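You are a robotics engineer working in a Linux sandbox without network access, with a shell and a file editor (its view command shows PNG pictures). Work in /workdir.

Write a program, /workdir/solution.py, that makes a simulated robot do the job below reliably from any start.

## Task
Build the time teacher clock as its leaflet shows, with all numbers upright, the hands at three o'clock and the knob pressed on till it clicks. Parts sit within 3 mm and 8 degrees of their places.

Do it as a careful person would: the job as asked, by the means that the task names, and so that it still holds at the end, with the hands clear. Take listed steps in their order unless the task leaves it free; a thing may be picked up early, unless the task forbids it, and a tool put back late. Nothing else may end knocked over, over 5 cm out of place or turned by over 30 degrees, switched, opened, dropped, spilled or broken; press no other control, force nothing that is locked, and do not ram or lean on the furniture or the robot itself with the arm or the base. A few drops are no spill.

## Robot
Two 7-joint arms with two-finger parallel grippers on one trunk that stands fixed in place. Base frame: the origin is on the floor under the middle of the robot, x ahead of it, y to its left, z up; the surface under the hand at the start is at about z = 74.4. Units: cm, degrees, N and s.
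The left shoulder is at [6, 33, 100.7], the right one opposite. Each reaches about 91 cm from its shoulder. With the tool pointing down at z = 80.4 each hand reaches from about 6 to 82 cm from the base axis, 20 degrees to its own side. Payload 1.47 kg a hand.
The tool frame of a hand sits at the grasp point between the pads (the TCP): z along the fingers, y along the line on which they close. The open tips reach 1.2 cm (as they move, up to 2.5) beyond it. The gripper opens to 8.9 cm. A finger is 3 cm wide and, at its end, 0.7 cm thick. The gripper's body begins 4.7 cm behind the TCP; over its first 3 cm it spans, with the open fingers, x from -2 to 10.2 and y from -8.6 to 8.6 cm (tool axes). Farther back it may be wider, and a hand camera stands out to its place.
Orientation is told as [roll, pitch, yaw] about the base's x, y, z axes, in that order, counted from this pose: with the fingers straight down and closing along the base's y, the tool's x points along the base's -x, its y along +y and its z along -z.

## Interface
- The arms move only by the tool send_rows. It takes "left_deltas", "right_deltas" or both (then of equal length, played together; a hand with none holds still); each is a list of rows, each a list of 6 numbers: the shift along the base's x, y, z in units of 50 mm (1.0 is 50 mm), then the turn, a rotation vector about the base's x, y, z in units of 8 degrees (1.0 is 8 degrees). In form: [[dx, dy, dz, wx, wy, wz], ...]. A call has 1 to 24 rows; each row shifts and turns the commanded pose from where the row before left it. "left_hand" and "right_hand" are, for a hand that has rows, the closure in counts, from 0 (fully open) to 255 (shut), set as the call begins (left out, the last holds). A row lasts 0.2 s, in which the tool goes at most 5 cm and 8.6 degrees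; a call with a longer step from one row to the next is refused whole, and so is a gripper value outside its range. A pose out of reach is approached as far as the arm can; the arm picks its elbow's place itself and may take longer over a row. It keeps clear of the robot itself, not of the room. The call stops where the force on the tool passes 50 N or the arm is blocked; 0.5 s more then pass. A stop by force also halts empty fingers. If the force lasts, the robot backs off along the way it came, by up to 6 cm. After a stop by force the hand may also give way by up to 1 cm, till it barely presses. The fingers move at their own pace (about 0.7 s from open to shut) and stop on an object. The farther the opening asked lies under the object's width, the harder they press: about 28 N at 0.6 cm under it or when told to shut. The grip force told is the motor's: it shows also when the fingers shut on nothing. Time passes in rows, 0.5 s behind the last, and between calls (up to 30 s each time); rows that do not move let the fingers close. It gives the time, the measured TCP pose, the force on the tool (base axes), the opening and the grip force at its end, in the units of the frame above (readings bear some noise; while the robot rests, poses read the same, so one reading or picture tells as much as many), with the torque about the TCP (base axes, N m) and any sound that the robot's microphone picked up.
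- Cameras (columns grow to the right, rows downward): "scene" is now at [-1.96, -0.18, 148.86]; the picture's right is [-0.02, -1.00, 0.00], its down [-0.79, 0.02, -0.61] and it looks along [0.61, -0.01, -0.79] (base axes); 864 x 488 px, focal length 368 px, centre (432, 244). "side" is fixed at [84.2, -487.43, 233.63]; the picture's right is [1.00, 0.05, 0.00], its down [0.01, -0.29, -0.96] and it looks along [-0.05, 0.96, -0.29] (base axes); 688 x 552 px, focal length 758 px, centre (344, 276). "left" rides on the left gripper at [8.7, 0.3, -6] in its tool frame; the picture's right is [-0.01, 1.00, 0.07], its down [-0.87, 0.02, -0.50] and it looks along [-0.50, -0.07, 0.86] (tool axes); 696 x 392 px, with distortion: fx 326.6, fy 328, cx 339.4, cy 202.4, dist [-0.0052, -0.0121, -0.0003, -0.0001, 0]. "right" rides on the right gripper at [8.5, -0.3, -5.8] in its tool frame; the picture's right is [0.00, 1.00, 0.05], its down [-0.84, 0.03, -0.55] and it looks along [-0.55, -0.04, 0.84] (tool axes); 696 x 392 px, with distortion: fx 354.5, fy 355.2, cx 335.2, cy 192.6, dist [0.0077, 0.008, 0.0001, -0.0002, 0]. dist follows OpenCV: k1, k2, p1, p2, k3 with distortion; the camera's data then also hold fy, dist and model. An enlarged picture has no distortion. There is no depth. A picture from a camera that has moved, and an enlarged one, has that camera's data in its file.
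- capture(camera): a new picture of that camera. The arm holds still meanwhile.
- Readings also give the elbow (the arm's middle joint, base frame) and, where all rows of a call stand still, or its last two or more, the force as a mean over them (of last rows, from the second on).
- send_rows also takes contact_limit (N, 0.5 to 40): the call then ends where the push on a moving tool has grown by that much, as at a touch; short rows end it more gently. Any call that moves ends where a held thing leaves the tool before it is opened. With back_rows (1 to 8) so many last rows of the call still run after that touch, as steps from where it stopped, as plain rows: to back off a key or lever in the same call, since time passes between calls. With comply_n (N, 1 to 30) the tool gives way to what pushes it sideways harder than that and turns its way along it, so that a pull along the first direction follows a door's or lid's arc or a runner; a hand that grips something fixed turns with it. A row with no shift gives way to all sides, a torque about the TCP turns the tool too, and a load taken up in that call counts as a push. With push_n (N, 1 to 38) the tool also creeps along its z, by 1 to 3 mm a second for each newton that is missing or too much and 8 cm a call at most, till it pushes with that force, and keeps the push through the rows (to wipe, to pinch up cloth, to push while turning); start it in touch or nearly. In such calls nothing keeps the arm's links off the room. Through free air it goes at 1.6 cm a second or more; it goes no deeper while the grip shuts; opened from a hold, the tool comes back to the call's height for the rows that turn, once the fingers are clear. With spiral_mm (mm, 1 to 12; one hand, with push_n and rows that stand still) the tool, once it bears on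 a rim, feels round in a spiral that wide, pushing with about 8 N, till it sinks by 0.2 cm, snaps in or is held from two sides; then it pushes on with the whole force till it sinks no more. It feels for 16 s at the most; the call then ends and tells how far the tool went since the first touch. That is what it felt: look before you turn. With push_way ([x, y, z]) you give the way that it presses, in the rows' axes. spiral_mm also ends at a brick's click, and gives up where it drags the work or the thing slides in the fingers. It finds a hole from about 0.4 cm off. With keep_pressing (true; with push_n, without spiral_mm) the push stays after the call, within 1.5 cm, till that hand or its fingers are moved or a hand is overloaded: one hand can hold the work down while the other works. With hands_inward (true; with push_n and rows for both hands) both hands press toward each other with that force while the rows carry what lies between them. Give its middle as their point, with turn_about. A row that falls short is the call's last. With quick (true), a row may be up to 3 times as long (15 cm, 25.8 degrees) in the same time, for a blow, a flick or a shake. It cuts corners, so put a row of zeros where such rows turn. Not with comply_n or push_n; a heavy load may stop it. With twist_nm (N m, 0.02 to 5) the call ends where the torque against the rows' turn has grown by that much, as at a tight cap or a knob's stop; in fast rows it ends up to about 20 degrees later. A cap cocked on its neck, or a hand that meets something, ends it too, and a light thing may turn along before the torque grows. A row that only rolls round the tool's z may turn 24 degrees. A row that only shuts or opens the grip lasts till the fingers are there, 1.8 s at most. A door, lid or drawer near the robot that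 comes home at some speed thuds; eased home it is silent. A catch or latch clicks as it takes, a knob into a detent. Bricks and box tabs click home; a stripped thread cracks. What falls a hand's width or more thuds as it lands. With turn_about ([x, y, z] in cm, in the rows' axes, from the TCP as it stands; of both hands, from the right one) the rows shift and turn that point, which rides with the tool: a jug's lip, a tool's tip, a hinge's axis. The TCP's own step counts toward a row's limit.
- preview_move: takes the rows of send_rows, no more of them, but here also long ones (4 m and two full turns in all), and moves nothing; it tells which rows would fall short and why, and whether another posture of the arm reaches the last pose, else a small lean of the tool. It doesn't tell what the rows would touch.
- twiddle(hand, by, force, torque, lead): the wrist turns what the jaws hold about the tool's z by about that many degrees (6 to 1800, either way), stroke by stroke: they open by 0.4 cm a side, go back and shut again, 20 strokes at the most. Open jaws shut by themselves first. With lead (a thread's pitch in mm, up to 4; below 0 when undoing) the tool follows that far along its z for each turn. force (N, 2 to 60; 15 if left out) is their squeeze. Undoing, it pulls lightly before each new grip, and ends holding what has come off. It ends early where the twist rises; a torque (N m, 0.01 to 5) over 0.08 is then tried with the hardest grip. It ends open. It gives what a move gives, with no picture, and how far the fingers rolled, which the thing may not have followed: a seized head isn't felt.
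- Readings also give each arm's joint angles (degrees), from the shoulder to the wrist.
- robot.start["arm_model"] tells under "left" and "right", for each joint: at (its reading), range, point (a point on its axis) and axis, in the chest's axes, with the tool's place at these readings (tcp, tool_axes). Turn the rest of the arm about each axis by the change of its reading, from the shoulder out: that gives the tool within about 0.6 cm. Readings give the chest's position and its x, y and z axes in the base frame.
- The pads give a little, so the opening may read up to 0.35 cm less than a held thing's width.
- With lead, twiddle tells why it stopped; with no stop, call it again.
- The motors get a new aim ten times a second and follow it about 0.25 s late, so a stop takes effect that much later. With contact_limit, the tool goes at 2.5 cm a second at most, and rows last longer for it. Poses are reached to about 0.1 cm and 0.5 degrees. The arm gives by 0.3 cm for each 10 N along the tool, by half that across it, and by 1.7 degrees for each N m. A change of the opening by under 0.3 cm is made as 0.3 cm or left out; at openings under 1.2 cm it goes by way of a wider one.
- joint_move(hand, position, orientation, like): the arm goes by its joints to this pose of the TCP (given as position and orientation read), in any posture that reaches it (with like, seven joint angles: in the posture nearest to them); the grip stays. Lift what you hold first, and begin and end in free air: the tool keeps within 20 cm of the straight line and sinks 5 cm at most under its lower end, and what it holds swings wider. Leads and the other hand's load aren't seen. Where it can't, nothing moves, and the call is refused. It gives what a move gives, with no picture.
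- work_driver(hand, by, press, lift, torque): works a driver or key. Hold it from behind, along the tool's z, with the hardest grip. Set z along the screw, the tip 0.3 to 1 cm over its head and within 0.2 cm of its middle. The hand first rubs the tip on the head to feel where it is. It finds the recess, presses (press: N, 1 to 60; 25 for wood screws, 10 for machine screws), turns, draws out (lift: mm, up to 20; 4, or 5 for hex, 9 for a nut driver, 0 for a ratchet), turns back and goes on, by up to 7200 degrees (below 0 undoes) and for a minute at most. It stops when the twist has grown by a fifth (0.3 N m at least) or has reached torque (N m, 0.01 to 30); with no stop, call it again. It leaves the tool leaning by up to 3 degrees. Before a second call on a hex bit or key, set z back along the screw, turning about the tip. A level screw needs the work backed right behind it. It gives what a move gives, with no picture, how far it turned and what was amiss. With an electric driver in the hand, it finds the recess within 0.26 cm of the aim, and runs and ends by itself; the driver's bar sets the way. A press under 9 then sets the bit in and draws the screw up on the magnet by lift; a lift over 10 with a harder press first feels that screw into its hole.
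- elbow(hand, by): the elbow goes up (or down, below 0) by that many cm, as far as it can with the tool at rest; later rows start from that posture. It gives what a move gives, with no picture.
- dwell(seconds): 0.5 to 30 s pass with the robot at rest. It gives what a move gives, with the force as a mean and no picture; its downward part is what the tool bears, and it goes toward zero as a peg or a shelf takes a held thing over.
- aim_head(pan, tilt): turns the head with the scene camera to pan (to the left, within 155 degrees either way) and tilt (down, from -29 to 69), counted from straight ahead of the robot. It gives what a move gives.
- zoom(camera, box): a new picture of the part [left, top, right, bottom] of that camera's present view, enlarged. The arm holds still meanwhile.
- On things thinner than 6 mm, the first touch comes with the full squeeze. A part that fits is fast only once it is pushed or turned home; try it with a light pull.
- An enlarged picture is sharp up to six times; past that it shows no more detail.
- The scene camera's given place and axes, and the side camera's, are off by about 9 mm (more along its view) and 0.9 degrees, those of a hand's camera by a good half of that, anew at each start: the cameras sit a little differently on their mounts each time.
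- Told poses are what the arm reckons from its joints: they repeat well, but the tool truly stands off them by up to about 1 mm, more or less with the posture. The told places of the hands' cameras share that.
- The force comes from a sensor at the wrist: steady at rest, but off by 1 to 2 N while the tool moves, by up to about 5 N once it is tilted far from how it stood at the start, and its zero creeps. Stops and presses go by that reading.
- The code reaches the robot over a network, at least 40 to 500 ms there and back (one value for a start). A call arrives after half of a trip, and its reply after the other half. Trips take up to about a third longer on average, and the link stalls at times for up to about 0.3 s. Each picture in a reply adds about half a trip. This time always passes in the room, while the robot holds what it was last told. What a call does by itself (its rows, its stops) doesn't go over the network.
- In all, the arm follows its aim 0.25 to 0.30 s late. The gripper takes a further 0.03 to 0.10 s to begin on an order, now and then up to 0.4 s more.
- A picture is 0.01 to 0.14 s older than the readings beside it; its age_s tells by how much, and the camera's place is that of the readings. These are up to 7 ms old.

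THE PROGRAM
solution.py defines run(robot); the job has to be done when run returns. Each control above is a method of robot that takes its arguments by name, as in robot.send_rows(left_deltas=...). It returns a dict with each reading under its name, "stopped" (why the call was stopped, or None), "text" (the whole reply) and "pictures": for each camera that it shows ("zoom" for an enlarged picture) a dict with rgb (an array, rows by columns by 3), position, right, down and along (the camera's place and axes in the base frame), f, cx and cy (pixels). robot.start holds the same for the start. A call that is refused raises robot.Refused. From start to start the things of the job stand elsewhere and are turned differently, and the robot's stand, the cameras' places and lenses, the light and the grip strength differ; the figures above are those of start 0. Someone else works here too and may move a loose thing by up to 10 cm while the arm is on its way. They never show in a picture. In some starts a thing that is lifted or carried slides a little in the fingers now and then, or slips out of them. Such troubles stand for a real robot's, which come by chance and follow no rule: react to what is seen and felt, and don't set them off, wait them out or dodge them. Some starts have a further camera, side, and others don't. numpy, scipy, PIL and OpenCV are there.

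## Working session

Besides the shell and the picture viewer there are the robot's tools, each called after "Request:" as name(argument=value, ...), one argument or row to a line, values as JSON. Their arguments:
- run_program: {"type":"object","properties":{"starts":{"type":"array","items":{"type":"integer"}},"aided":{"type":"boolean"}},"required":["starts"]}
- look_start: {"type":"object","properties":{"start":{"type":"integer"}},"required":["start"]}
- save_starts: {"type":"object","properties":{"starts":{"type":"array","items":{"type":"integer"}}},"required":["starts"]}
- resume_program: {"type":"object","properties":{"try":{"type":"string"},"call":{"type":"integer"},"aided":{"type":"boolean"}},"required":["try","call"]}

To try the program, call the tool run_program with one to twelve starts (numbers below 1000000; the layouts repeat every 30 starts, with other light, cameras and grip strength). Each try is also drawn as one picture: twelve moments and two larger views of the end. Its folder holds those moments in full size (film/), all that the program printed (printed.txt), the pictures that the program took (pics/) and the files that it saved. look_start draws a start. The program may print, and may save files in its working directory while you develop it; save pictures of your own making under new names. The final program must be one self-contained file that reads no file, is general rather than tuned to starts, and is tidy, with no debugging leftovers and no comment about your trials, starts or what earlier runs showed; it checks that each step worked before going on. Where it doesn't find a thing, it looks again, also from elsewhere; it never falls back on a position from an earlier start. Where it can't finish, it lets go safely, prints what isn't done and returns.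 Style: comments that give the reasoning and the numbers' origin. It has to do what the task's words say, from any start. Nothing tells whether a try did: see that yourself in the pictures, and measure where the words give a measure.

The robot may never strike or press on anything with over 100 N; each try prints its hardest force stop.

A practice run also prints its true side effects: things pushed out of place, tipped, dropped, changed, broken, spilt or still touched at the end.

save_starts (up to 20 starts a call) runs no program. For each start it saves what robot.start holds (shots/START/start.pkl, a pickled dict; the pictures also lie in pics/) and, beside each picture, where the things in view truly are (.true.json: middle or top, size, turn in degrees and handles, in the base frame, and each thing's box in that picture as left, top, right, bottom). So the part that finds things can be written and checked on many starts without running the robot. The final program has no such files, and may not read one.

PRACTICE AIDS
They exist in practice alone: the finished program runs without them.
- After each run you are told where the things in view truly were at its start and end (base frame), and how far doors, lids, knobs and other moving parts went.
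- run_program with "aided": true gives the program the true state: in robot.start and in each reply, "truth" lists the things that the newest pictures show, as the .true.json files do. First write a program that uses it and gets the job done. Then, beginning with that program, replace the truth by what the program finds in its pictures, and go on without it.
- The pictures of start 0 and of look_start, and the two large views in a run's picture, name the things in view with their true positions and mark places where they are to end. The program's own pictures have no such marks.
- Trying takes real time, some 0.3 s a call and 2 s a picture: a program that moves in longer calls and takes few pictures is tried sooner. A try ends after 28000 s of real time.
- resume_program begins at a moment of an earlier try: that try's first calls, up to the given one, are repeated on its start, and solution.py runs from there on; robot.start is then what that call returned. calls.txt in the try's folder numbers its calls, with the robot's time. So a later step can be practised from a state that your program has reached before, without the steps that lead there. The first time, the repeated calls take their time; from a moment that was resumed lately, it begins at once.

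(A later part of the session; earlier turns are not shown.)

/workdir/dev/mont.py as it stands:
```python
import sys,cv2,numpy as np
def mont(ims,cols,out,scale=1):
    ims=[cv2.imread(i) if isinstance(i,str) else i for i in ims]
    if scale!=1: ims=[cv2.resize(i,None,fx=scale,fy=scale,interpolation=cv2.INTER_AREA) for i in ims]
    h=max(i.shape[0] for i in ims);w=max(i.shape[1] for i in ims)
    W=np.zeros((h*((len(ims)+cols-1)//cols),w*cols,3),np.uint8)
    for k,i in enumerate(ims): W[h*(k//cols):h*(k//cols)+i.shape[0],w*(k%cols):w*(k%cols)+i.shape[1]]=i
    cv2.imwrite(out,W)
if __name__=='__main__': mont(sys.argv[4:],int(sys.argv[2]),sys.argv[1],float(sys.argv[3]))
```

```bash
cd /workdir; cat src/40_face.py; sed -n 1,130p src/30_vision.py
```

```text
# --------------------------------------------------------------------------
# Seeing the clock face and the room
# --------------------------------------------------------------------------

def warmth(rgb):
    """Above 0 for wood and brick, below for the blue table top."""
    colour = tint(rgb)
    return colour[..., 0] - colour[..., 2]


def disc(radius):
    return cv2.getStructuringElement(cv2.MORPH_ELLIPSE, (2 * radius + 1,) * 2)


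def white_balance(view, face):
    """Channel gains that give the face's wood the colour that it has beside white paper."""
    middle = sample(view.rgb, view.project(level_grid(face[:3, 3], 4, 0.3)))
    wood = np.median(middle.reshape(-1, 3), axis=0) + 1
    return np.clip(np.array([1.17, 1.03, 0.8]) * wood.mean() / wood, 0.8, 1.25).astype(np.float32)


def wooden_disc(view, z):
    """The middle of the warm round patch that has the face's size, on the level z."""
    grid = level_grid((58, 0, z), 52, 0.4)
    warm = (warmth(sample(view.rgb, view.project(grid))) > 0.03) & view.shows(grid)
    radius = norm(level_grid(0, FACE_RADIUS + 3, 0.4), axis=2)
    ring = (radius > FACE_RADIUS) & (radius < FACE_RADIUS + 3)
    inside = radius < FACE_RADIUS
    fit = cv2.filter2D(warm.astype(np.float32), -1, inside / inside.sum() - ring / ring.sum())
    if fit.max() < 0.4:
        raise Trouble("the clock face is not in sight")
    return grid[np.unravel_index(fit.argmax(), fit.shape)]


def face_by_pockets(view, face, turns, fitted, reach):
    """The face's pose to about 2 mm, from its rim, its pockets and the parts in them."""
    step, half = 0.15, FACE_RADIUS + 1
    grid = level_grid(face[:3, 3], half + reach, step)
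    rgb, shown = blur(sample(view.rgb, view.project(grid)), 0.7), view.shows(grid)
    top = shown & (norm(grid - face[:3, 3], axis=2) < FACE_RADIUS) & (warmth(rgb) > 0.03)
    if top.sum() < 500:
        return face
    wood = np.median(rgb[top], axis=0)
    bare = np.clip(1.5 - norm(rgb - wood, axis=2) / (0.25 * norm(wood)), 0, 1)
    bare = ((bare - 0.5) * shown * (rgb.sum(2) > 0.25 * wood.sum())).astype(np.float32)
    blank = (norm(level_grid(0, half, step), axis=2) < FACE_RADIUS).astype(np.float32)
    stumps = [apply(part.home, part.visible.corners) for part in BLOCKS]
    shapes = [stump[stump[:, 2] < 0.1] for stump in stumps]
    shapes += [apply(seat, part.visible.corners) for part, seat in fitted.items()]
    best = (-np.inf, face)
    for turn in turns:
        T, model = face @ spin(turn), blank.copy()
        for shape in shapes:
            flat = view.on_level(view.project(apply(T, shape)), face[2, 3]) - face[:3, 3]
            cells = np.round(flat[:, :2] / step).astype(np.int32) + len(model) // 2
            cv2.fillConvexPoly(model, cv2.convexHull(cells), 0)
        fit = cv2.matchTemplate(bare, model, cv2.TM_CCORR)
        if fit.max() > best[0]:
            row, column = np.array(np.unravel_index(fit.argmax(), fit.shape)) - len(fit) // 2
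            best = (fit.max(), pose((column * step, row * step, 0)) @ T)
    return best[1]


def ticks_in(view, face):
    """The printed ticks that show within 3 mm of their places: face points and pixels."""
    shade = blur(np.log(view.rgb.sum(2, dtype=np.float32) + 10), 0.6)
    step, play, points, pixels = 0.025, 12, [], []
    for minute in range(60):
        length, width = MINUTE_TICK if minute % 5 else HOUR_TICK
        out, side = heading(6 * minute), heading(6 * minute + 90)
        middle = out * (TICK_CIRCLE - length / 2)
        cells = round((length / 2 + 0.2) / step) + play
        along, across = np.arange(-cells, cells + 1) * step, np.arange(-10 - play, 11 + play) * step
        patch = apply(face, middle + along[:, None] * out + across[:, None, None] * side)
        if not view.shows(patch[play:-play, play:-play]).all():
            continue
        bar = np.outer(np.clip((width / 2 - abs(across[play:-play])) / step + 0.5, 0, 1),
                       np.clip((length / 2 - abs(along[play:-play])) / step + 0.5, 0, 1))
        bar = blur(-bar, max(0.7, 0.7 / view.pixels_per_cm(patch[0, 0]) / step))
        fit = cv2.matchTemplate(sample(shade, view.project(patch)), bar, cv2.TM_CCOEFF_NORMED)
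        row, column = np.unravel_index(fit.argmax(), fit.shape)
        if fit.max() > 0.65 and 0 < min(row, column) and max(row, column) < 2 * play:
            shift = (out * (column - play + summit(*fit[row, column - 1:column + 2]))
                     + side * (row - play + summit(*fit[row - 1:row + 2, column])))
            points.append(middle)
            pixels.append(view.project(apply(face, middle + step * shift)))
    return np.reshape(points, (-1, 3)), np.reshape(pixels, (-1, 2))


def summit(before, top, after):
    """Where the parabola through three samples peaks, counted from the middle one."""
    return 0.5 * (before - after) / (before - 2 * top + after - 1e-9)


@dataclass
class TickFit:
    pose: np.ndarray
    points: np.ndarray
    pixels: np.ndarray


def face_by_ticks(view, guess, slack):
    """The face's pose to about 0.1 mm, with the ticks that agree; None if too few do."""
    face = guess
    for _ in range(3):
        points, pixels = ticks_in(view, face)
        if len(points) < 8:
            return None

        def misfit(x):
            seen = view.project(apply(guess @ pose(x[:3], x[3:]), points))
            return np.r_[np.arcsinh(3 * (seen - pixels)).ravel() / 3, x / slack]

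        x = least_squares(misfit, np.zeros(6)).x
        face = guess @ pose(x[:3], x[3:])
    near = max(0.8, 0.04 * view.pixels_per_cm(face[:3, 3]))
    good = norm(view.project(apply(face, points)) - pixels, axis=1) < near
    # Minute ticks alone would also agree with a face that is turned by a minute.
    hours = norm(points[good], axis=1) < TICK_CIRCLE - 0.35
    if good.sum() < max(8, 0.75 * len(points)) or hours.sum() < max(2, 0.12 * good.sum()):
        return None
    return TickFit(face, points[good], pixels[good])


class Room:
    """The table top, the wall along its left edge and the leaflet that leans behind it."""

    def __init__(self, view, face):
        self.z = face[2, 3] - FACE_THICKNESS
        self.top = self.table_top(view, face)
        # The wall is taken to rise from the longest side of the top that faces left.
        lengths = norm(np.roll(self.top, -1, 0) - self.top, axis=1)
        outward = side_normals(self.top)
        left = np.argmax(lengths * (outward[:, 1] > 0.85))
        wall = pose((*self.top[left], self.z), (0, 0, bearing(outward[left])))
        self.wall = planes_of(apply(wall, box((0, -200, -70), (20, 200, 150))))
        self.sheet = self.leaflet_corners(view, face)
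        self.leaflet = planes_of(np.vstack([self.sheet, self.sheet + (30, 0, 0)]))

    def table_top(self, view, face):
        """The outline of the patch that has the colour found around the face."""
        rgb = blur(view.rgb, 1)
        ring = face[:3, 3] + at_height(regular(90, FACE_RADIUS + 5), 0)
        table = np.median(sample(rgb, view.project(ring)[None])[0], axis=0)
        gain = rgb.sum(2) / table.sum()
        alike = (norm(tint(rgb) - tint(table), axis=2) < 0.035) & (gain > 0.55) & (gain < 1.4)
        mask = cv2.morphologyEx(alike.astype(np.uint8), cv2.MORPH_CLOSE, disc(2))   # plank seams
        mask = cv2.morphologyEx(mask, cv2.MORPH_OPEN, np.ones((3, 3), np.uint8))
        regions = cv2.findContours(mask, cv2.RETR_EXTERNAL, cv2.CHAIN_APPROX_SIMPLE)[0]
        edge = view.on_level(max(regions, key=cv2.contourArea)[:, 0], self.z)[:, :2]
        return edge[ConvexHull(edge).vertices]

    def leaflet_corners(self, view, face):
        """The place at which the sheet's white margin stands out most from what is around."""
        pale = blur(view.rgb.min(2), 0.7)
        sheet = mirrored((LEAFLET_WIDTH / 2, 0), (LEAFLET_WIDTH / 2, LEAFLET_HEIGHT))
        shares = np.linspace(0.05, 0.95, 10)[:, None, None]
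        rim = sheet + shares * (np.roll(sheet, -1, 0) - sheet)
        inner, outer = (at_height((rim + by * side_normals(sheet)).reshape(-1, 2), 0)
                        for by in (-0.5, 0.5))
        feet, best = level_grid((85, 0, self.z), 30, 0.5).reshape(-1, 1, 3), (-np.inf, None)
        for turn in range(-15, 16):
            T = spin(turn - 90) @ pose(turn=(90 - LEAFLET_LEAN, 0, 0))
            paper, beyond = (sample(pale, view.project(feet + apply(T, ring)))
                             for ring in (inner, outer))
            scores = np.clip(paper - beyond, -40, 40).mean(1)
            if scores.max() > best[0]:
                best = (scores.max(), feet[scores.argmax()] + apply(T, at_height(sheet, 0)))
        return best[1]

    def margin(self, points):
        """How far points lie inside the table's edge and in front of the leaflet."""
        outward = side_normals(self.top)
        inside = ((self.top * outward).sum(1) - points[..., :2] @ outward.T).min(-1)
        return np.minimum(inside, distance(self.leaflet, points))


# --------------------------------------------------------------------------
# Seeing the parts
# --------------------------------------------------------------------------

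class View:
    """A picture without distortion, and the pose of the camera that took it."""

    def __init__(self, rgb, focal, centre, camera):
        self.rgb, self.focal, self.centre, self.camera = rgb, focal, centre, camera

    @classmethod
    def of(cls, picture):
        camera = pose(picture["position"])
        axes = np.c_[picture["right"], picture["down"], picture["along"]]
        camera[:3, :3] = Rotation.from_matrix(axes).as_matrix()
        centre = np.array([picture["cx"], picture["cy"]]) - 0.5     # as a pixel's index
        return cls(picture["rgb"], picture["f"], centre, camera)

    @property
    def eye(self):
        return self.camera[:3, 3]

    @property
    def size(self):
        return np.array(self.rgb.shape[1::-1])

    def seen_from(self, camera):
        return View(self.rgb, self.focal, self.centre, camera)

    def project(self, points):
        local = (points - self.eye) @ self.camera[:3, :3]
        return self.focal * local[..., :2] / np.maximum(local[..., 2:], 0.5) + self.centre

    def on_level(self, pixels, z):
        """Where the sight lines through these pixels meet the level plane at z."""
        flat = (np.asarray(pixels) - self.centre) / self.focal
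        rays = flat @ self.camera[:3, :2].T + self.camera[:3, 2]
        return self.eye + rays * (z - self.eye[2]) / np.minimum(rays[..., 2:], -0.05)

    def shows(self, points, margin=0):
        pixels = self.project(points)
        return ((pixels >= margin) & (pixels <= self.size - 1 - margin)).all(-1)

    def pixels_per_cm(self, point):
        return self.focal / max((point - self.eye) @ self.camera[:3, 2], 1.0)

    def around(self, point, radius, detail):
        """The part of the view about a point, with at most `detail` pixels per cm."""
        scale = self.pixels_per_cm(point)
        reach = 1.3 * radius * scale        # things stretch toward a wide lens's rim
        low = np.clip(self.project(point) - reach, 0, self.size - 40).astype(int)
        high = np.clip(self.project(point) + reach, low + 40, self.size).astype(int)
        shrink = min(1.0, detail / scale)
        rgb = cv2.resize(self.rgb[low[1]:high[1], low[0]:high[0]].astype(np.float32), None,
                         fx=shrink, fy=shrink, interpolation=cv2.INTER_AREA)
        return View(rgb, self.focal * shrink, (self.centre - low + 0.5) * shrink - 0.5, self.camera)

    def fill(self, loops, convex=False):
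        """The share of each pixel that these loops of points cover."""
        mask = np.zeros(4 * self.size[::-1], np.uint8)
        shapes = [np.round(self.project(loop) * 4 + 1.5).astype(np.int32) for loop in loops]
        for group in [[cv2.convexHull(shape)] for shape in shapes] if convex else [shapes]:
            cv2.fillPoly(mask, group, 255)
        return cv2.resize(mask, self.size, interpolation=cv2.INTER_AREA) / np.float32(255)


def sample(image, pixels):
    return cv2.remap(image, np.asarray(pixels, np.float32), None, cv2.INTER_LINEAR,
                     borderMode=cv2.BORDER_REPLICATE)


def blur(image, sigma):
    return cv2.GaussianBlur(np.asarray(image, np.float32), (0, 0), sigma)


def level_grid(centre, half, step):
    """Points of a level square; rows go along y and columns along x."""
    steps = np.arange(-round(half / step), round(half / step) + 1) * step
    x, y = np.meshgrid(steps, steps)
    return np.dstack([x, y, 0 * x]) + centre


def peaks(scores, least, apart, most):
    """Row and column of the highest separate peaks."""
    scores, found = scores.copy(), []
    while len(found) < most and scores.max() > least:
        row, column = np.unravel_index(scores.argmax(), scores.shape)
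        found.append((row, column))
        cv2.circle(scores, (int(column), int(row)), apart, least, -1)
    return found


def tint(rgb):
    """Colour without brightness, so shade does not count; the 10 calms the darks' grain."""
    lifted = np.asarray(rgb, np.float32) + 10
    return lifted / lifted.sum(-1, keepdims=True) - np.float32(1 / 3)


def likeness(rgb, paint):
    """About 1 for this paint, 0 for grey, and less for other hues."""
    colour, wanted = tint(rgb), tint(paint)
    share = colour @ wanted / (wanted @ wanted)
    astray = norm(colour - share[..., None] * wanted, axis=-1) / norm(wanted)
    return np.maximum(np.minimum(share, 1.1) - astray, -0.1).astype(np.float32)


def correlation(a, b):
    if len(a) < 20:
        return 0.0
    a, b = a - a.mean(), b - b.mean()
    return float(a @ b / (norm(a) * norm(b) + 1e-9))


def paint_in(view, part, middle):
    """The part's paint as this camera shows it in this light."""
    patch = level_grid(middle + (0, 0, 0.5), 0.9, 0.1)
    colours = sample(view.rgb, view.project(patch)).reshape(-1, 3)
    alike = likeness(colours, part.paint)
    seen = np.median(colours[alike >= np.median(alike)], axis=0)
    return seen if likeness(seen, part.paint) > 0.2 else part.paint


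class Edges:
    """The edges near a part in one view, to be compared with the part's model."""

    def __init__(self, view, part, middle, reach):
        self.view = view.around(middle, part.radius + 1 + reach, 70)
        self.part, self.scale = part, self.view.pixels_per_cm(middle)
        self.smooth, paint = blur(self.view.rgb, 0.7), paint_in(self.view, part, middle)
        # The outline is an edge in tint; a numeral's is one in brightness. The ink is black on
```

```bash
cd /workdir; sed -n 130,320p src/30_vision.py; cat src/10_geometry.py
```

```text
        # The outline is an edge in tint; a numeral's is one in brightness. The ink is black on
        # yellow and white on the rest, and a bore is darker than what is around it.
        dark_marks = part.kind == "hand" or tuple(part.paint) == YELLOW
        self.unmarked = self.smooth.mean(2) / (paint.mean() if dark_marks else -90.0)
        self.layers = np.dstack([likeness(self.smooth, paint), self.unmarked]).astype(np.float32)

    def beads(self, T):
        """Points on the model's edges that this view should show, and the layer of each."""
        view, part = self.view, self.part
        edges = [solid.silhouette(apply(inverse(T), view.eye)) for solid in part.solids]
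        if len(edges) == 2:             # where hub and blade overlap there is no outline
            for i, other in enumerate(part.solids[::-1]):
                cover = blur(view.fill([apply(T, other.corners)], True), 1)
                edges[i] = edges[i][sample(cover, view.project(apply(T, edges[i][:, :1])))[:, 0] < 0.1]
        marks = part.mark_edges if part.marks_show(T, view.eye) else part.mark_edges[:0]
        point, tangent, outward = np.vstack(edges + [marks]).transpose(1, 0, 2)
        return point, tangent, outward, np.repeat([0, 1], [len(point) - len(marks), len(marks)])

    def offsets(self, T, span):
        """How many pixels each bead lies from the clearest edge within `span` across it."""
        view, (point, tangent, outward, layer) = self.view, self.beads(T)
        pixel, each = view.project(apply(T, point)), np.arange(len(point))
        across = unit(view.project(apply(T, point + 0.01 * tangent)) - pixel)[:, ::-1] * (1, -1)
        out = view.project(apply(T, point + 0.01 * outward)) - pixel
        across *= np.sign((across * out).sum(1, keepdims=True))
        steps = np.arange(-round(3 * span) - 3, round(3 * span) + 4) / 3
        lines, steps = pixel[:, None] + steps[:, None] * across[:, None], steps[3:-3]
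        values, colours = sample(self.layers, lines)[each, :, layer], sample(self.smooth, lines)
        drop = values[:, :-6] - values[:, 6:]
        best = (drop * (1 - 0.4 * (steps / span) ** 2)).argmax(1)
        clear = np.clip(drop[each, best] / 0.08 - 0.3, 0, 1) * view.shows(apply(T, point), 2)
        # Blur carries a bright ground's tint into dark paint; the plain colours change in place.
        near = np.exp(-((steps - steps[best, None]) / 3) ** 2)
        best = (norm(colours[:, :-6] - colours[:, 6:], axis=2) * near).argmax(1)
        return point, across, steps[best], clear, layer

    def pull(self, placed, x, reach):
        """Rows of how a bead moves with x, its offset, its weight and the span, all in cm."""
        span = max(2.5, max(0.06, reach) * self.scale)
        point, across, off, clear, _ = self.offsets(placed(x), span)
        pixels = [self.view.project(apply(placed(x + 0.001 * e), point)) for e in np.eye(7, 6)]
        slopes = ((pixels[:6] - pixels[6]) * across).sum(2).T / 0.001
        return np.c_[slopes, off, clear * self.scale, np.full(len(off), span)] / self.scale

    def agreement(self, T):
        """How well the outline agrees with the picture, and the marks, if they face this way."""
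        view, part, near = self.view, self.part, max(1.5, 0.05 * self.scale)
        _, _, off, clear, layer = self.offsets(T, 2.5 * near)
        outline = float(np.mean((clear * (abs(off) <= near))[layer == 0]))
        if not part.marks_show(T, view.eye):
            return outline, None
        end = at_height(0.9 * part.solids[0].top, part.marks[0][0, 2])
        inside = view.fill([apply(T, end)]) > 0.99
        ink = blur(view.fill([apply(T, loop) for loop in part.marks]), 1.1)
        return outline, max(0.0, correlation(ink[inside], -self.unmarked[inside]))


@dataclass
class Sighting:
    pose: np.ndarray
    score: float        # 0 to 1: how well outline and numeral agree with the picture

    def __lt__(self, other):
        return self.score < other.score


SURE = 0.6              # a wrong part or turn scores under 0.5, the right one about 0.9
# How far a fit may stray, as standard deviations of its shift and its turn.
LYING, TUMBLED = (3, 3, 0.01, 0.01, 0.01, 40), (3, 3, 0.5, 15, 15, 40)


def match(views, part, guess, slack=LYING, reach=0.5, facing=0):
    """Pulls the part's model onto its edges in the pictures, from up to `reach` cm off.

    `slack` counts along and about level axes whose x has the bearing `facing`.
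    """
    middle = apply(guess, part.middle)
    pictures = [Edges(view, part, middle, reach) for view in views if view.shows(middle)]
    if not pictures:
        return Sighting(guess, 0.0)
    frame = pose(middle, (0, 0, facing))
    start = inverse(frame) @ guess

    def placed(x):
        return frame @ pose(x[:3], x[3:]) @ start

    x, slack = np.zeros(6), np.array(slack, float)
    for narrowing in (1, 0.7, 0.5, 0.3, 0.2, 0.1, 0.05):
        rows = np.vstack([edges.pull(placed, x, reach * narrowing) for edges in pictures])
        slopes, (off, clear, span), step = rows[:, :6], rows[:, 6:].T, np.zeros(6)
        for tolerance in (span, span / 2, span / 3, span / 4):
            # Neighbouring beads err together, so each counts as good to 1 mm only.
            weight = clear / (1 + ((off - slopes @ step) / tolerance) ** 2) / 0.1 ** 2
            step = np.linalg.solve(slopes.T * weight @ slopes + np.diag(slack ** -2),
                                   slopes.T @ (weight * off) - x / slack ** 2)
        x += step
    outlines, marks = zip(*[edges.agreement(placed(x)) for edges in pictures])
    score, marks = np.mean(outlines), [mark for mark in marks if mark is not None]
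    if part.kind == "block":    # a fallen block may hide its numeral; then it is half known
        fallen = not marks or tilt_of(placed(x)) > 60
        score = max(score ** 0.5 * max(marks, default=0) ** 2, score / 2 * fallen)
    elif part is KNOB and marks:    # the bore tells its ends apart, unless something hides it
        score += (max(*marks, 0.35) - 0.6) / 2
    return Sighting(placed(x), score)


def patches(views, part, centre, radius, heights, allowed):
    """The middles of patches of the part's paint that are 2 to 3 cm wide, the clearest first."""
    grids = np.array([level_grid(centre + (0, 0, height), radius, 0.2) for height in heights])
    spots = np.zeros(grids.shape[:3])
    for (level, grid), view in itertools.product(enumerate(grids), views):
        alike = likeness(blur(sample(view.rgb, view.project(grid)), 0.8), part.paint)
        spots[level] += (blur(alike, 3.5) - blur(alike, 12)) * view.shows(grid) / len(views)
    spots[spots > 0] *= allowed(grids[spots > 0])
    return [grids[spots[:, row, column].argmax(), row, column]
            for row, column in peaks(spots.max(0), 0.06, 12, 20)]


def turns_at(view, part, middle, rest):
    """The likeliest poses of a part that rests on one of its faces within 1.5 cm of a point."""
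    small = view.around(middle, part.radius + 2, 9)
    alike = likeness(small.rgb, paint_in(view, part, middle))
    rim = max(2, min(round(1.5 * small.pixels_per_cm(middle)), small.size.min() // 4))
    alike = cv2.copyMakeBorder(alike, rim, rim, rim, rim, cv2.BORDER_REPLICATE)
    scores, poses = [], []
    for angle in range(0, 360, 9):
        T = pose(middle, (0, 0, angle)) @ rest @ pose(-part.middle)
        model = small.fill([apply(T, solid.corners) for solid in part.solids], True)
        if part.marks_show(T, view.eye):
            model -= small.fill([apply(T, loop) for loop in part.marks])
        model -= blur(model, 4)         # only edges count, not what lies far around
        fit = cv2.matchTemplate(alike, model / (norm(model) + 1e-6), cv2.TM_CCORR)
        shift = np.array(np.unravel_index(fit.argmax(), fit.shape))[::-1] - rim
        scores.append(fit.max())
        poses.append(pose(small.on_level(small.project(middle) + shift, middle[2]) - middle) @ T)
    scores = np.array(scores)
    crest = (scores >= np.roll(scores, 1)) & (scores >= np.roll(scores, -1))
    return [poses[i] for i in np.argsort(-scores) if crest[i]][:4]


def find(view, part, centre, radius, allowed):
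    """The best sighting of the part standing upright on the level of `centre`."""
    best = Sighting(pose(centre), 0.0)
    for middle in patches([view], part, centre, radius, [part.middle[2]], allowed):
        for guess in turns_at(view, part, middle, np.eye(4)):
            best = max(best, match([view], part, guess))
        if best.score > 0.8:
            break
    return right_way_round(view, part, best)


def right_way_round(view, part, seen):
    """An 8 looks almost the same upside down, so a block is tried both ways."""
    if part.kind != "block" or seen.score < 0.4:
        return seen
    return max(match([view], part, seen.pose @ spin(turn), reach=0.2) for turn in (0, 180))


def step_shade(views, T):
    """How much darker a clock hand is at the joint of hub and blade, on the side that is up.

    On its upper side the hub stands proud, which gives 0.12 or more; the flush one, under 0.06.
    """
    y, x = np.meshgrid(np.arange(0.65, 1.6, 0.05), np.linspace(-0.25, 0.25, 7))
    strip = apply(T, np.dstack([x, y, np.full(x.shape, HUB_HEIGHT * (T[2, 2] > 0))]))
    lines = np.array([sample(view.rgb, view.project(strip)).mean((0, 2)) + 1 for view in views])
    return 1 - np.median(lines[:, y[0] > 1].min(1) / lines[:, y[0] < 0.92].mean(1))


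def any_way_up(views, part, middle):
    """The best sighting of a part that may lie on any face, or lean on something."""
    best = max(match(views, part, guess, TUMBLED)
               for rest in part.rests for guess in turns_at(views[0], part, middle, rest))
    return right_way_up(views, part, best.pose)


def right_way_up(views, part, T):
    """Outlines repeat around a part and from its other end; the marks tell these poses apart."""
    twins = [T @ pose(part.middle, (0, flip, 0)) @ pose(-part.middle, (0, 0, turn))
             for flip in (0, 180) for turn in range(0, 360, 15 if part.kind == "block" else 360)]
    if part.kind == "hand" and abs(T[2, 2]) > 0.7:
        twins = [twin for twin in twins if (twin[2, 2] > 0) == (step_shade(views, T) > 0.085)]
    return max(match(views, part, twin, TUMBLED) for twin in twins)


import collections
import itertools
from dataclasses import dataclass

import cv2
import numpy as np
from scipy.optimize import least_squares
from scipy.spatial import ConvexHull
from scipy.spatial.transform import Rotation


class Trouble(Exception):
    """A step did not work out; the caller looks at the table again."""


class Lost(Trouble):
    """A part has not been found anywhere on the table."""


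# A picture that lacks what is looked for can also leave a fit with nothing to work on.
SETBACKS = (Trouble, ValueError, LookupError, RuntimeError, cv2.error)


# --------------------------------------------------------------------------
# Geometry. Poses are 4x4 matrices; units are cm, degrees and N.
# --------------------------------------------------------------------------

def pose(shift=(0, 0, 0), turn=(0, 0, 0)):
    """The pose with this shift and this rotation vector."""
    T = np.eye(4)
    T[:3, :3] = cv2.Rodrigues(np.radians(np.array(turn, float)))[0]
    T[:3, 3] = shift
    return T


def spin(angle):
    return pose(turn=(0, 0, angle))


def raised(T, height):
    return pose((0, 0, height)) @ T


def apply(T, points):
    return np.asarray(points) @ T[:3, :3].T + T[:3, 3]


inverse = np.linalg.inv
norm = np.linalg.norm


def rotvec(R):
    return Rotation.from_matrix(R[:3, :3]).as_rotvec(degrees=True)


def bearing(vector):
    return np.degrees(np.arctan2(vector[1], vector[0]))


def heading(angle):
    return np.array([np.cos(np.radians(angle)), np.sin(np.radians(angle)), 0.0])


def wrap(angle):
    return (angle + 180) % 360 - 180


def yaw_of(T):
    return bearing(T[:, 0])


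def tilt_of(T):
    return np.degrees(np.arccos(np.clip(T[2, 2], -1, 1)))


def levelled(T):
    return pose(T[:3, 3], (0, 0, yaw_of(T)))


def unit(vectors):
    return vectors / np.maximum(norm(vectors, axis=-1, keepdims=True), 1e-9)


def regular(corners, radius, phase=0):
    return np.array([heading(phase + 360 * k / corners)[:2] for k in range(corners)]) * radius


def mirrored(*right_half):
    """A counter-clockwise outline from its right half, given from the bottom up."""
    return np.array(list(right_half) + [(-x, y) for x, y in right_half[::-1] if x], float)


def side_normals(outline):
    along = unit(np.roll(outline, -1, 0) - outline)
    return np.c_[along[:, 1], -along[:, 0]]


def grown(outline, by):
    after = side_normals(outline)
    before = np.roll(after, 1, 0)
    return outline + by * (after + before) / (1 + (after * before).sum(1, keepdims=True))


def at_height(outline, z):
    return np.c_[outline, np.full(len(outline), z)]


def beads(a, b, step):
    """Evenly spaced points on the line from a to b."""
    count = max(1, int(round(norm(b - a) / step)))
    return a + np.outer((np.arange(count) + 0.5) / count, b - a)


def box(low, high):
    return np.array(list(itertools.product(*zip(low, high))), float)


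def planes_of(points):
    """The faces of the points' convex hull, as rows of outward normal and offset."""
    return np.unique(ConvexHull(points).equations.round(4), axis=0)


def distance(planes, points):
    """How far points lie outside a convex body; near its edges this errs on the safe side."""
    return (points @ planes[:, :3].T + planes[:, 3]).max(-1)


def change(a, b):
    """The shift and the turn, in base axes, that take the pose a to b."""
    return np.r_[b[:3, 3] - a[:3, 3], rotvec(b[:3, :3] @ a[:3, :3].T)]


def apart(a, b):
    """How far apart two poses are, in cm and in degrees."""
    return norm(change(a, b).reshape(2, 3), axis=1)


def between(a, b, step):
    """Poses after a and up to b, at most `step` cm and 7.5 degrees (under a row's limit) apart."""
    shift, turn = change(a, b).reshape(2, 3)
    count = max(1, int(np.ceil(max(norm(shift) / step, norm(turn) / 7.5))))
    return [pose(a[:3, 3] + share * shift, share * turn) @ pose(-a[:3, 3]) @ a
            for share in np.arange(1, count + 1) / count]
```

```bash
cd /workdir; cat src/20_parts_head.py src/22_parts.py; cat dev/debug_tail.py | head -70; cat ed.py; cat dev/t_plan.py | head -40
```

```text
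# --------------------------------------------------------------------------
# The toy. Its sizes were measured in rectified close-ups of the hand cameras.
# The face's frame lies on its top, at the pin: x to the 3, y to the 12.
# A part's frame lies under its middle (a hand's: under its bore), with y up
# the numeral or along the blade.
# --------------------------------------------------------------------------

FACE_RADIUS, FACE_THICKNESS = 12.8, 2.0
POCKET_CIRCLE, POCKET_DEPTH = 9.8, 0.8
PIN_RADIUS, PIN_HEIGHT = 0.4, 3.2
TICK_CIRCLE = 7.15                                  # where all ticks end
HOUR_TICK, MINUTE_TICK = (0.95, 0.16), (0.45, 0.06)  # length, width
BLOCK_HEIGHT, KNOB_HEIGHT, HUB_HEIGHT, HUB_RADIUS = 2.2, 1.9, 1.0, 1.2
LEAFLET_WIDTH, LEAFLET_HEIGHT, LEAFLET_LEAN = 42.0, 29.7, 27    # an A3 sheet, leaning back

# The numerals' outlines in 0.1 mm, with the ink on the left; "/" parts the loops.


class Solid:
    """A convex piece of a part, given as level rings of (outline, height)."""

    def __init__(self, *rings):
        self.corners = np.vstack([at_height(*ring) for ring in rings])
        self.top = rings[-1][0]
        self.planes = planes_of(self.corners)
        hull = ConvexHull(self.corners)
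        rows = []
        for i, neighbours in enumerate(hull.neighbors):
            for j in neighbours[neighbours > i]:
                first, second = hull.equations[[i, j], :3]
                a, b = self.corners[np.intersect1d(hull.simplices[i], hull.simplices[j])]
                if first @ second < 0.9999 and norm(b - a) > 0.22:
                    rows += [(p, unit(b - a), first, second) for p in beads(a, b, 0.12)]
        self.edges = np.array(rows)

    def silhouette(self, eye):
        """Point, tangent and outward direction of the edges that outline it for this eye.

        The varnish mirrors the table where a side is seen at a glancing angle. Such a side
        may not show the paint, so the edges on both of its borders are given.
        """
        point, tangent, first, second = self.edges.transpose(1, 0, 2)
        sight = unit(eye - point)
        a, b = (first * sight).sum(1), (second * sight).sum(1)
        seen = (a * b < 0) | ((a - 0.3) * (b - 0.3) < 0)
        outward = np.cross(tangent, sight)
        away = np.where((a < b)[:, None], first, second)
        outward *= np.sign((outward * away).sum(1, keepdims=True))
        return np.stack([point, tangent, outward], 1)[seen]


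class Shape:
    """What something looks like: convex solids in one paint, with level loops of marks."""

    def __init__(self, kind, paint, solids, marks=()):
        self.kind, self.paint = kind, np.array(paint, np.float32)
        self.solids, self.marks = solids, marks
        self.corners = np.vstack([solid.corners for solid in solids])
        heights = solids[0].corners[:, 2]
        self.middle = np.r_[solids[0].top.mean(0), (heights.min() + heights.max()) / 2]
        self.radius = norm((self.corners - self.middle)[:, :2], axis=1).max()
        self.mark_edges = np.array([
            (p, unit(b - a), np.cross((0, 0, 1), unit(b - a)))
            for loop in marks for a, b in zip(loop, np.roll(loop, -1, 0))
            for p in beads(a, b, 0.1)]).reshape(-1, 3, 3)

    def marks_show(self, T, eye):
        """Whether the marks face an eye. The knob has its bore below; all others are on top."""
        if not self.marks:
            return False
        sight = unit(apply(inverse(T), eye) - self.marks[0][0])
        return sight[2] * (-1 if self.kind == "knob" else 1) > 0.25


class Part(Shape):
    """A part, with where it belongs, how jaws can hold it and what shows of it once it is home."""

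    def __init__(self, name, kind, paint, solids, marks, home, pinches, visible=None):
        super().__init__(kind, paint, solids, marks)
        self.name, self.home, self.pinches, self.visible = name, home, pinches, visible or self
        # The turns that leave it standing, stand it on its head, or lay it on a side.
        sides = side_normals(solids[0].top) if kind == "block" else [(1, 0), (-1, 0)]
        self.rests = [np.eye(4), pose(turn=(0, 180, 0))]
        self.rests += [pose(turn=(-90 * y, 90 * x, 0)) for x, y in sides]


@dataclass
class Pinch:
    """A level line across a part on which the jaws can close."""
    angle: float        # of the line, in the part's frame
    centre: np.ndarray  # midway between the two contacts
    width: float
    cost: float         # grows as the contacts give less hold against turning


def pinches_of(outline):
    """A jaw lies on a side; the other must bear opposite that side, or the prism twists."""
    found = []
    for a, b, normal in zip(outline, np.roll(outline, -1, 0), side_normals(outline)):
        along, depth = unit(b - a), outline @ normal
        opposite = outline[depth < depth.min() + 0.06] @ along
        first, last = max(opposite.min(), a @ along), min(opposite.max(), b @ along)
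        middle = (first + last) / 2
        lever = min(middle - a @ along, b @ along - middle)
        angle = bearing(normal) % 180
        if lever > 0.27 and all(abs(wrap(2 * (angle - p.angle))) > 6 for p in found):
            centre = middle * along + (depth.max() + depth.min()) / 2 * normal
            cost = (0.6 if last - first < 0.2 else 0) + 2 * max(0, 0.8 - lever)
            found.append(Pinch(angle, centre, np.ptp(depth), cost))
    return found


def block(hour, paint, outline):
    narrow = grown(outline, -0.1)       # both ends have a 1 mm chamfer
    upper = (outline, BLOCK_HEIGHT - 0.1), (narrow, BLOCK_HEIGHT)
    numeral = [at_height(np.array([pair.split(",") for pair in loop.split()], float) / 100,
                         BLOCK_HEIGHT) for loop in NUMERALS[hour].split("/")]
    return Part(f"number {hour} block", "block", paint,
                [Solid((narrow, 0), (outline, 0.1), *upper)], numeral,
                home=pose(POCKET_CIRCLE * heading(90 - 30 * hour) - (0, 0, POCKET_DEPTH)),
                pinches=pinches_of(outline),
                visible=Shape("block", paint, [Solid((outline, POCKET_DEPTH), *upper)], numeral))


def clock_hand(name, paint, length, level, hour):
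    outline = mirrored((0.55, 1.0), (0.75, length - 1.4), (0, length))
    hub, blade = Solid((HUB, 0), (HUB, HUB_HEIGHT)), Solid((outline, 0), (outline, 0.6))
    # Turned by more than 20 degrees, a 3 cm wide jaw on the hub would meet the blade.
    pinches = [Pinch(angle, np.zeros(2), 2 * HUB_RADIUS, abs(angle) / 20) for angle in (0, -12, 12)]
    part = Part(name, "hand", paint, [hub, blade], [at_height(BORE, HUB_HEIGHT)],
                home=pose((0, 0, level * HUB_HEIGHT), (0, 0, -30 * hour)), pinches=pinches,
                visible=Shape("hand", paint, [blade]))
    part.by_the_blade = Pinch(0, np.array([0, length - 1.4]), 1.5, 0)
    return part


def centre_knob(paint):
    cap = Solid((HUB, 0), (HUB, 1.45), (grown(HUB, -0.2), KNOB_HEIGHT))
    pinches = [Pinch(angle, np.zeros(2), 2 * HUB_RADIUS, 0) for angle in range(0, 180, 15)]
    return Part("centre knob", "knob", paint, [cap], [at_height(BORE, 0)],
                home=pose((0, 0, 2 * HUB_HEIGHT)), pinches=pinches)


HUB, BORE = regular(28, HUB_RADIUS), regular(24, 0.45)[::-1]
RED, BLUE, GREEN, YELLOW = (190, 57, 52), (60, 95, 175), (70, 135, 77), (225, 200, 55)
BLOCKS = [
    block(1, (222, 129, 58), mirrored((1.4, -1.2), (1.7, -0.7), (0.3, 1.7))),
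    block(2, BLUE, mirrored((1.35, -1.35), (1.35, 1.35))),
    block(3, GREEN, regular(5, 1.75, 90)),
    block(4, (225, 152, 179), regular(12, (1.85, 1.25), 15)),
    block(5, (113, 75, 155), regular(4, (1.6, 1.9))),
    block(6, RED, regular(6, 1.7)),
    block(7, (56, 137, 145), mirrored((1.7, -1.2), (1.0, 1.2))),
    block(8, YELLOW, regular(8, 1.65, 22.5)),
    block(9, (127, 89, 67), mirrored((1.05, -1.65), (1.05, 1.65))),
    block(10, GREEN, mirrored((1.6, -1.25), (1.6, -0.05), (1.22, 0.85), (0.5, 1.25))),
    block(11, BLUE, np.array([(-1.75, -1.2), (1.0, -1.2), (1.75, 1.2), (-1.0, 1.2)])),
    block(12, RED, mirrored((0, -1.8), (1.45, -0.6), (1.45, 1.4))),
]
# Three o'clock: the short hand lies lowest and points at the 3, the long one at the 12.
HANDS = [clock_hand("short hand", RED, 4.6, 0, 3), clock_hand("long hand", BLUE, 6.8, 1, 0)]
KNOB = centre_knob(YELLOW)
PARTS = BLOCKS + HANDS + [KNOB]         # in the order of the leaflet's steps 2 to 8
DIAL = Solid((regular(48, FACE_RADIUS), -FACE_THICKNESS), (regular(48, FACE_RADIUS), 0))
PIN = Solid((regular(8, PIN_RADIUS), 0), (regular(8, PIN_RADIUS), PIN_HEIGHT))




import pickle, time, traceback
np.set_printoptions(suppress=True, linewidth=220)
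_KEPT = []
_N = [0]
def trace(*a):
    with open("trace.txt", "a") as f: print(*a, file=f)
def keep(tag, part, view, T, **more):
    _KEPT.append(dict(tag=tag, part=PARTS.index(part) if part else -1, call=_N[0], camera=view.camera, pose=T, **more))
_call = Link.call
def _logged(self, control, **a):
    _N[0] += 1
    try:
        r = _call(self, control, **a)
    except Trouble as e:
        trace("      #", _N[0], control, e); raise
    side = a.get("hand") or ("left" if "left_deltas" in a else "right" if "right_deltas" in a else None)
    if side and control != "preview_move":
        opts = {k: v for k, v in a.items() if "deltas" not in k and k not in ("position", "orientation", "like", "hand")}
        extra = [l for l in r["text"].split("\n") if not l.startswith(("left", "right", "time_s", "chest", "head"))]
        trace("      #", _N[0], control[:4], side[0], len(a.get(side + "_deltas", [])), opts, "t", r["time_s"], r[side + "_position"], r[side + "_orientation"],
              "q", np.round(r[side + "_joint angles"]).astype(int), "el", np.round(r[side + "_elbow"]).astype(int), "F", r[side + "_force"], "gap", r[side + "_finger_gap"], r[side + "_finger_force"], extra or "")
    else:
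        trace("      #", _N[0], control, a.get("camera", ""))
    return r
Link.call = _logged
_init = Builder.__init__
_B = []
def _i(self, robot):
    _init(self, robot); _B.append(self)
Builder.__init__ = _i
_run = run
def run(robot):
    t0 = time.process_time()
    try:
        _run(robot)
    except Exception:
        traceback.print_exc(); trace(traceback.format_exc())
    pickle.dump((_KEPT, {a.side: (a.mount, a.gains) for a in _B[0].arms}, (_B[0].head.mount, _B[0].head.gains), _B[0].table and (_B[0].table.room.__dict__, _B[0].table.face)), open("kept.pkl", "wb"))
    print("cpu", round(time.process_time() - t0), "calls", _N[0])
def sub(f,*pairs):
    import glob
    f=glob.glob(f'/workdir/src/{f}*')[0];s=open(f).read()
    for a,b in zip(pairs[::2],pairs[1::2]):
        try:
            if isinstance(a,tuple):
                i=s.index(a[0]);j=s.index(a[1],i+1) if a[1] else len(s);s=s[:i]+b+s[j:]
            else:
                s.index(a);s=s.replace(a,b)
        except ValueError: print('NOT FOUND',repr(a)[:150])
    open(f,'w').write(s)
from lib import *
RM=pickle.load(open('../data/rooms.pkl','rb'))
class Rb: pass
E=np.empty((0,3))
seed=int(sys.argv[1]);rng=np.random.default_rng(seed)
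for s in ([int(a) for a in sys.argv[2:]] or RM):
    TR=truth(s);rb=Rb();rb.start=pickle.load(open(f'../shots/{s}/start.pkl','rb'));L=Link(rb);arms=[Arm(L,x) for x in('left','right')]
    R=Room.__new__(Room);R.__dict__=RM[s];tb=Table(R,true_pose(TR['wooden clock face']))
    tb.loose={p:true_pose(TR[n]) for n,p in BYN.items()}
    if seed:
        rng=np.random.default_rng(seed*100+s)
        P=[tb.loose[p] for p in BLOCKS+[KNOB]];rng.shuffle(P)
        for p,T in zip(BLOCKS+[KNOB],P): tb.loose[p]=T@spin(rng.uniform(0,360))
        for p in HANDS: c=p.corners[:,1].max()/2-.6;tb.loose[p]=tb.loose[p]@pose((0,c,0),(0,0,rng.uniform(0,360)))@pose((0,-c,0))
        tb.face=tb.face@spin(rng.uniform(-25,25))
        for _ in range(200*(seed>=50)):
            F=pose(rng.uniform(6,10)*heading(rng.uniform(-70,70)))@tb.face
            if R.margin(raised(F,-1.5)[:3,3])>13.5 and min(norm(apply(T,p.corners)[:,:2]-F[:2,3],axis=1).min() for p,T in tb.loose.items())>13.3: tb.face=F;print("   moved",F[:2,3].round(),round(R.margin(F[:3,3])),end="");break
    o=[];t0=time.time();at={a:a.rest for a in arms};Q=[];err=[]
    dev=[0];drift=[0];rows=[0];el=[0]
    def go(a,T,load=E):
        q=a.posture(at[a]);r=tb.route(a,q,T,load);T0=at[a];at[a]=T
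        if not r: return 'X'
        if not len(load):
            for x in r: err.append(norm(change(a.chain(a.posture(x))[0],x)))
            return '' if len(r)<3 else f'({len(r)})'
        marks=[T0]
        for x in r:
            if x is r[-1] or (apart(marks[-1],x)>(.9,4)).any(): marks+=between(marks[-1],x,1.5)
        rows.append(len(marks))
        for f in range(1,len(marks),8):
            for x in marks[f:f+8]:
                for _ in range(4):
                    A,P,X=a.chain(q);J=np.c_[np.radians(np.cross(X,A[:3,3]-P)),X].T
                    q=q+J.T@np.linalg.solve(J@J.T+1e-4*np.eye(6),change(A,x))
            err.append(norm(change(a.chain(q)[0],x)))
            q1=a.posture(x);drift.append(abs(q-q1)[2]);el.append(norm(a.chain(q)[1][3]-a.chain(q1)[1][3]))
            if drift[-1]>5: dev.append(change(x,a.chain((q+q1)/2)[0])[2]);q=q1
        return '' if len(r)<21 else f'[{len(r)//20}]'
    for p in PARTS:
```

```bash
cd /workdir; grep -n "^ face" runs/024_start63/trace.txt; awk '/# 570 /,/# 593 /' runs/024_start63/trace.txt | cut -c1-190 | grep -v "dwell\|zoom"
```

```text
31: face [68.054  3.215 75.453] -110.18
59: face [68.047  3.213 75.504] -110.18
  face 16 [ 0.05 -0.01 -0.04 -0.  ]
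  confirm short hand 0.24 [  -0.61   -0.68 -170.64]
  examine short hand [ 68.3 -14.2  74. ] 0.91 (array([ 68.29, -14.26,  73.44]), 0, -180)
short hand
  plan right lean 8 cost 1.42  
      # 571 join r 0 {} t 872.4 [68.25, -14.35, 82.82] [0.1, 8.0, -89.4] q [ 13  42   2  81   8  56 -81] el [ 29 -28 119] F [0.2, -0.2, -0.4] gap 6.0 0.1 
      # 572 send r 1 {'right_hand': 158} t 873.6 [68.26, -14.34, 82.83] [0.1, 8.0, -89.4] q [ 13  42   2  81   8  56 -81] el [ 29 -28 119] F [0.2, -0.2, -0.3] gap 3.4 0.1 
  look 0.91 [ 0.   -0.01  0.09]
      # 575 send r 1 {} t 876.8 [68.31, -14.44, 79.84] [0.1, 8.0, -89.4] q [ 13  44   2  81   8  52 -81] el [ 30 -27 118] F [0.3, -0.2, -0.3] gap 3.4 0.1 
      # 576 send r 1 {'contact_limit': 5} t 878.7 [68.36, -14.44, 76.88] [0.0, 8.0, -89.4] q [ 13  47   2  82   8  49 -81] el [ 31 -27 117] F [0.3, -0.2, -0.2] gap 3.4 0.1 
      # 577 send r 15 {'contact_limit': 3} t 881.6 [68.43, -14.44, 76.11] [0.0, 8.0, -89.4] q [ 13  48   2  81   8  49 -82] el [ 31 -27 116] F [0.2, -0.2, 0.3] gap 3.4 0.2 ["stopped in row 1
  touch -0.25
      # 578 send r 1 {} t 883.2 [68.36, -14.44, 76.33] [0.1, 8.0, -89.4] q [ 13  48   2  82   8  49 -82] el [ 31 -27 116] F [0.4, -0.4, -0.4] gap 3.4 0.0 
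      # 579 send r 1 {'right_hand': 209} t 884.8 [68.37, -14.44, 76.35] [0.1, 8.0, -89.4] q [ 13  48   2  82   8  49 -82] el [ 31 -27 116] F [0.2, -0.1, -0.4] gap 2.4 27.4 
  grip 2.4 2.4 27.4
      # 580 send r 2 {} t 886.0 [68.37, -14.39, 80.77] [0.1, 8.0, -89.4] q [ 12  44   3  81   7  53 -81] el [ 29 -28 118] F [0.1, -0.3, -0.3] gap 2.4 27.2 
      # 581 send r 8 {} t 888.4 [69.04, -7.57, 82.74] [-0.1, 8.0, -97.8] q [ 19  47   2  72   7  57 -66] el [ 30 -25 117] F [0.3, -0.2, -0.2] gap 2.36 26.3 
      # 582 send r 8 {} t 890.6 [68.57, -0.46, 82.82] [0.0, 7.9, -106.2] q [ 26  52   0  63   7  59 -51] el [ 30 -22 114] F [0.1, -0.7, 0.3] gap 2.36 26.5 
      # 583 send r 4 {} t 892.1 [67.89, 3.22, 82.79] [0.1, 8.0, -110.4] q [ 29  55  -1  58   6  60 -44] el [ 30 -20 113] F [0.3, -0.1, -0.2] gap 2.36 26.2 
  lookout [-0.  0.] 44
  face 45 [-0.02  0.02 -0.02 -0.  ]
  jaws 0.43 [-0.    0.    0.15 -0.   -0.   -8.7 ]
      # 586 send r 2 {'contact_limit': 6} t 894.9 [67.89, 3.1, 81.92] [0.1, 7.9, -101.7] q [ 28  57   2  57   5  61 -52] el [ 30 -20 112] F [0.2, -0.1, -0.3] gap 2.36 26.9 
      # 587 send r 24 {'contact_limit': 6} t 900.4 [67.96, 3.13, 79.04] [0.1, 7.9, -101.7] q [ 28  59   2  58   5  58 -52] el [ 31 -20 111] F [0.5, -0.2, -0.1] gap 2.24 23.9 
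      # 588 send r 10 {'contact_limit': 6} t 903.5 [67.95, 3.15, 78.3] [0.1, 7.9, -101.7] q [ 28  60   2  58   5  58 -52] el [ 31 -20 111] F [0.2, -0.4, 0.3] gap 2.24 23.8 ["stopped in row 1
  sunk [-0.06  0.1   0.06 -0.11 -0.08 -0.26] -0.3
      # 589 send r 1 {'right_hand': 169} t 904.5 [67.95, 3.15, 78.29] [0.1, 7.9, -101.7] q [ 28  60   2  58   5  58 -52] el [ 31 -20 111] F [0.2, -0.2, -0.2] gap 2.96 0.1 
      # 590 send r 3 {} t 905.9 [67.86, 3.13, 83.84] [-0.1, 8.0, -101.8] q [ 27  56   2  56   5  64 -52] el [ 30 -20 113] F [0.5, -0.1, 0.0] gap 2.96 0.1 
  face 50 [-0.01  0.    0.01  0.01]
  confirm short hand 0.6 [ -0.04   0.13 -11.77]
      # 593 join r 0 {} t 910.7 [36.02, -31.02, 121.72] [0.1, 0.0, -40.0] q [   4  -26    0  100    0  106 -136] el [ -2 -34 129] F [0.6, 0.0, -0.1] gap 2.96 0.1 
```

```bash
cd /workdir/dev; cat lib.py; cat t_jaw.py; cat pic.py; python3 pic.py 3 0.75 024_start63:574 024_start63:585 024_start63:592; grep -h "jaws" ../runs/02[1-4]*/trace.txt | awk '{x=$NF; gsub(/\]/,"",x); if (x=="") x=$(NF-1); if (x+0>2||x+0<-2) print}'
```

```text
import glob,pickle,json,sys,time
sys.path.insert(0,'/workdir/dev')
from mont import mont
def trace(*a):
    if VERB[0]: print(*a)
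VERB=[0]
def keep(*a,**k): pass
for f in sorted(glob.glob('/workdir/src/[1-8]*.py')): exec(compile(open(f).read(),f,'exec'))
np.set_printoptions(suppress=True,linewidth=200,precision=3)
TN=[f'number {n} block' for n in 'one two three four five six seven eight nine ten eleven twelve'.split()]+['short clock hand','long clock hand','centre knob']
BYN=dict(zip(TN,PARTS))
def true_pose(t):
    T=pose(t['centre'][:2]+[t['foot_top_z'][0]],(0,0,t['yaw']))
    if 'hand' in t['name']: T=T@pose((0,1.2-t['size'][1]/2,0))
    if 'face' in t['name']: T=raised(T,2)
    return T
def truth(s):
    d={}
    for f in glob.glob(f'/workdir/shots/{s}/pics/*.true.json'):
        for t in json.load(open(f))['things']: d[t['name']]=t
    return d
def load(fn):
    j=json.load(open(fn[:-3]+'json'));j['rgb']=cv2.imread(fn)[...,::-1].copy();return View.of(j)
def draw(v,part,T,size=260):
    w=v.around(apply(T,part.middle),part.radius+.5,1000);k=size/max(w.size)
    im=cv2.resize(w.rgb,None,fx=k,fy=k,interpolation=cv2.INTER_LINEAR)[...,::-1].clip(0,255).astype(np.uint8).copy()
    E=np.vstack([s.silhouette(apply(inverse(T),v.eye)) for s in part.solids]+[part.mark_edges])
    for u in (w.project(apply(T,E[:,0]))+.5)*k-.5: cv2.circle(im,tuple(np.round(u).astype(int).tolist()),0,(0,255,0))
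    return im
def kept(run):
    d=glob.glob(f'/workdir/runs/{run}')[0];K,M,H,T=pickle.load(open(d+'/kept.pkl','rb'))
    side={int(l.split()[1]):l.split()[3] for l in open(d+'/trace.txt') if l.startswith('      #') and l.split()[2]=='zoom'}
    for k in K:
        fn=dict(zip(sorted(side),sorted(glob.glob(d+'/pics/*_zoom.png'),key=lambda f:int(os.path.basename(f).split('_')[0])))).get(k['call'],'');k['file']=fn
        if not os.path.exists(fn): k['view']=None;continue
        v=load(fn);v.camera=k['camera'];k['side']=side[k['call']];v.rgb=v.rgb*M.get(k['side'],H)[1];k['view']=v;k['part']=PARTS[k['part']]
    return [k for k in K if k['view'] is not None]
import os
def surveys(run):
    """stitched table views of a run, with its Table"""
    d=glob.glob(f'/workdir/runs/{run}')[0];K,M,H,T=pickle.load(open(d+'/kept.pkl','rb'))
    files=sorted(glob.glob(d+'/pics/*_zoom.png')+glob.glob(d+'/pics/*_scene.png'),key=lambda f:int(os.path.basename(f).split('_')[0]))
    room=Room.__new__(Room);room.__dict__=T[0]
    for i,f in enumerate(files):
        if 'scene' in f and len(files)>i+5 and all('zoom' in g and load(g).eye[2]>140 for g in files[i+1:i+6]):
            it=iter(files[i+1:])
            class L:
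                def zoom(s,*a): return load(next(it))
            h=Head(L());h.mount,h.gains=H;w=load(f);w=View(w.rgb*h.gains,w.focal,w.centre,w.camera@h.mount)
            yield h.study(w,at_height(room.top,room.z)),Table(room,T[1])
from lib import *
def nominal(k):
    held=k['held'];part=k['part'];G=inverse(held)
    a=bearing(G[:,1]);p=min(part.pinches,key=lambda p:abs(wrap(2*(a-p.angle))))
    d=wrap(2*(p.angle-a))/2
    c=np.r_[p.centre,0];G=pose(c,(0,0,d))@pose(-c)@G
    G=pose(G[:3,1]*((c-G[:3,3])@G[:3,1]))@G
    return inverse(G)
if __name__=='__main__':
  for r in (0,2,6,16):
    K=[k for k in kept(f'015_start{r}') if k['tag']=='jaws' and k['part'].kind=='block']
    for side in('left','right'):
        R=[]
        for k in K:
            if k['side']!=side: continue
            tool=k['tool'];N=tool@nominal(k);f=facing_of(tool);lv=spin(-f)
            s=match(k['view'],k['part'],N,(0.5, 0.5, 0.02, 0.1, .3, 10),facing=f)
            s2=match(k['view'],k['part'],s.pose,(0.5, 0.5, 1, 0.1, .3, 10),facing=f)
            c=change(lv@N,lv@s.pose);c2=change(lv@N,lv@s2.pose);c0=change(lv@N,lv@tool@k['held'])
            R.append([PARTS.index(k['part'])+1,s.score,c[0],c[1],c[5],c2[2],c0[1],c0[5]])
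        print(r,side);print(np.array(R).T.round(2))
from lib import *
def zoomfile(run,call):
    d=glob.glob(f'/workdir/runs/{run}')[0]
    side={int(l.split()[1]):l.split()[3] for l in open(d+'/trace.txt') if l.startswith('      #') and l.split()[2]=='zoom'}
    return dict(zip(sorted(side),sorted(glob.glob(d+'/pics/*_zoom.png'),key=lambda f:int(os.path.basename(f).split('_')[0]))))[max(c for c in side if c<=call)]
if __name__=='__main__':
    cols=int(sys.argv[1]);sc=float(sys.argv[2])
    ims=[cv2.resize(cv2.imread(zoomfile(a.split(':')[0],int(a.split(':')[1]))),None,fx=sc,fy=sc,interpolation=cv2.INTER_AREA) for a in sys.argv[3:]]
    mont(ims,cols,'/workdir/pics/a.png')
  jaws 0.73 [-0.   -0.   -0.01  0.    0.01  3.76]
  jaws 0.72 [-0.   -0.   -0.04 -0.   -0.    2.02]
  jaws 0.43 [-0.    0.    0.15 -0.   -0.   -8.7 ]
```

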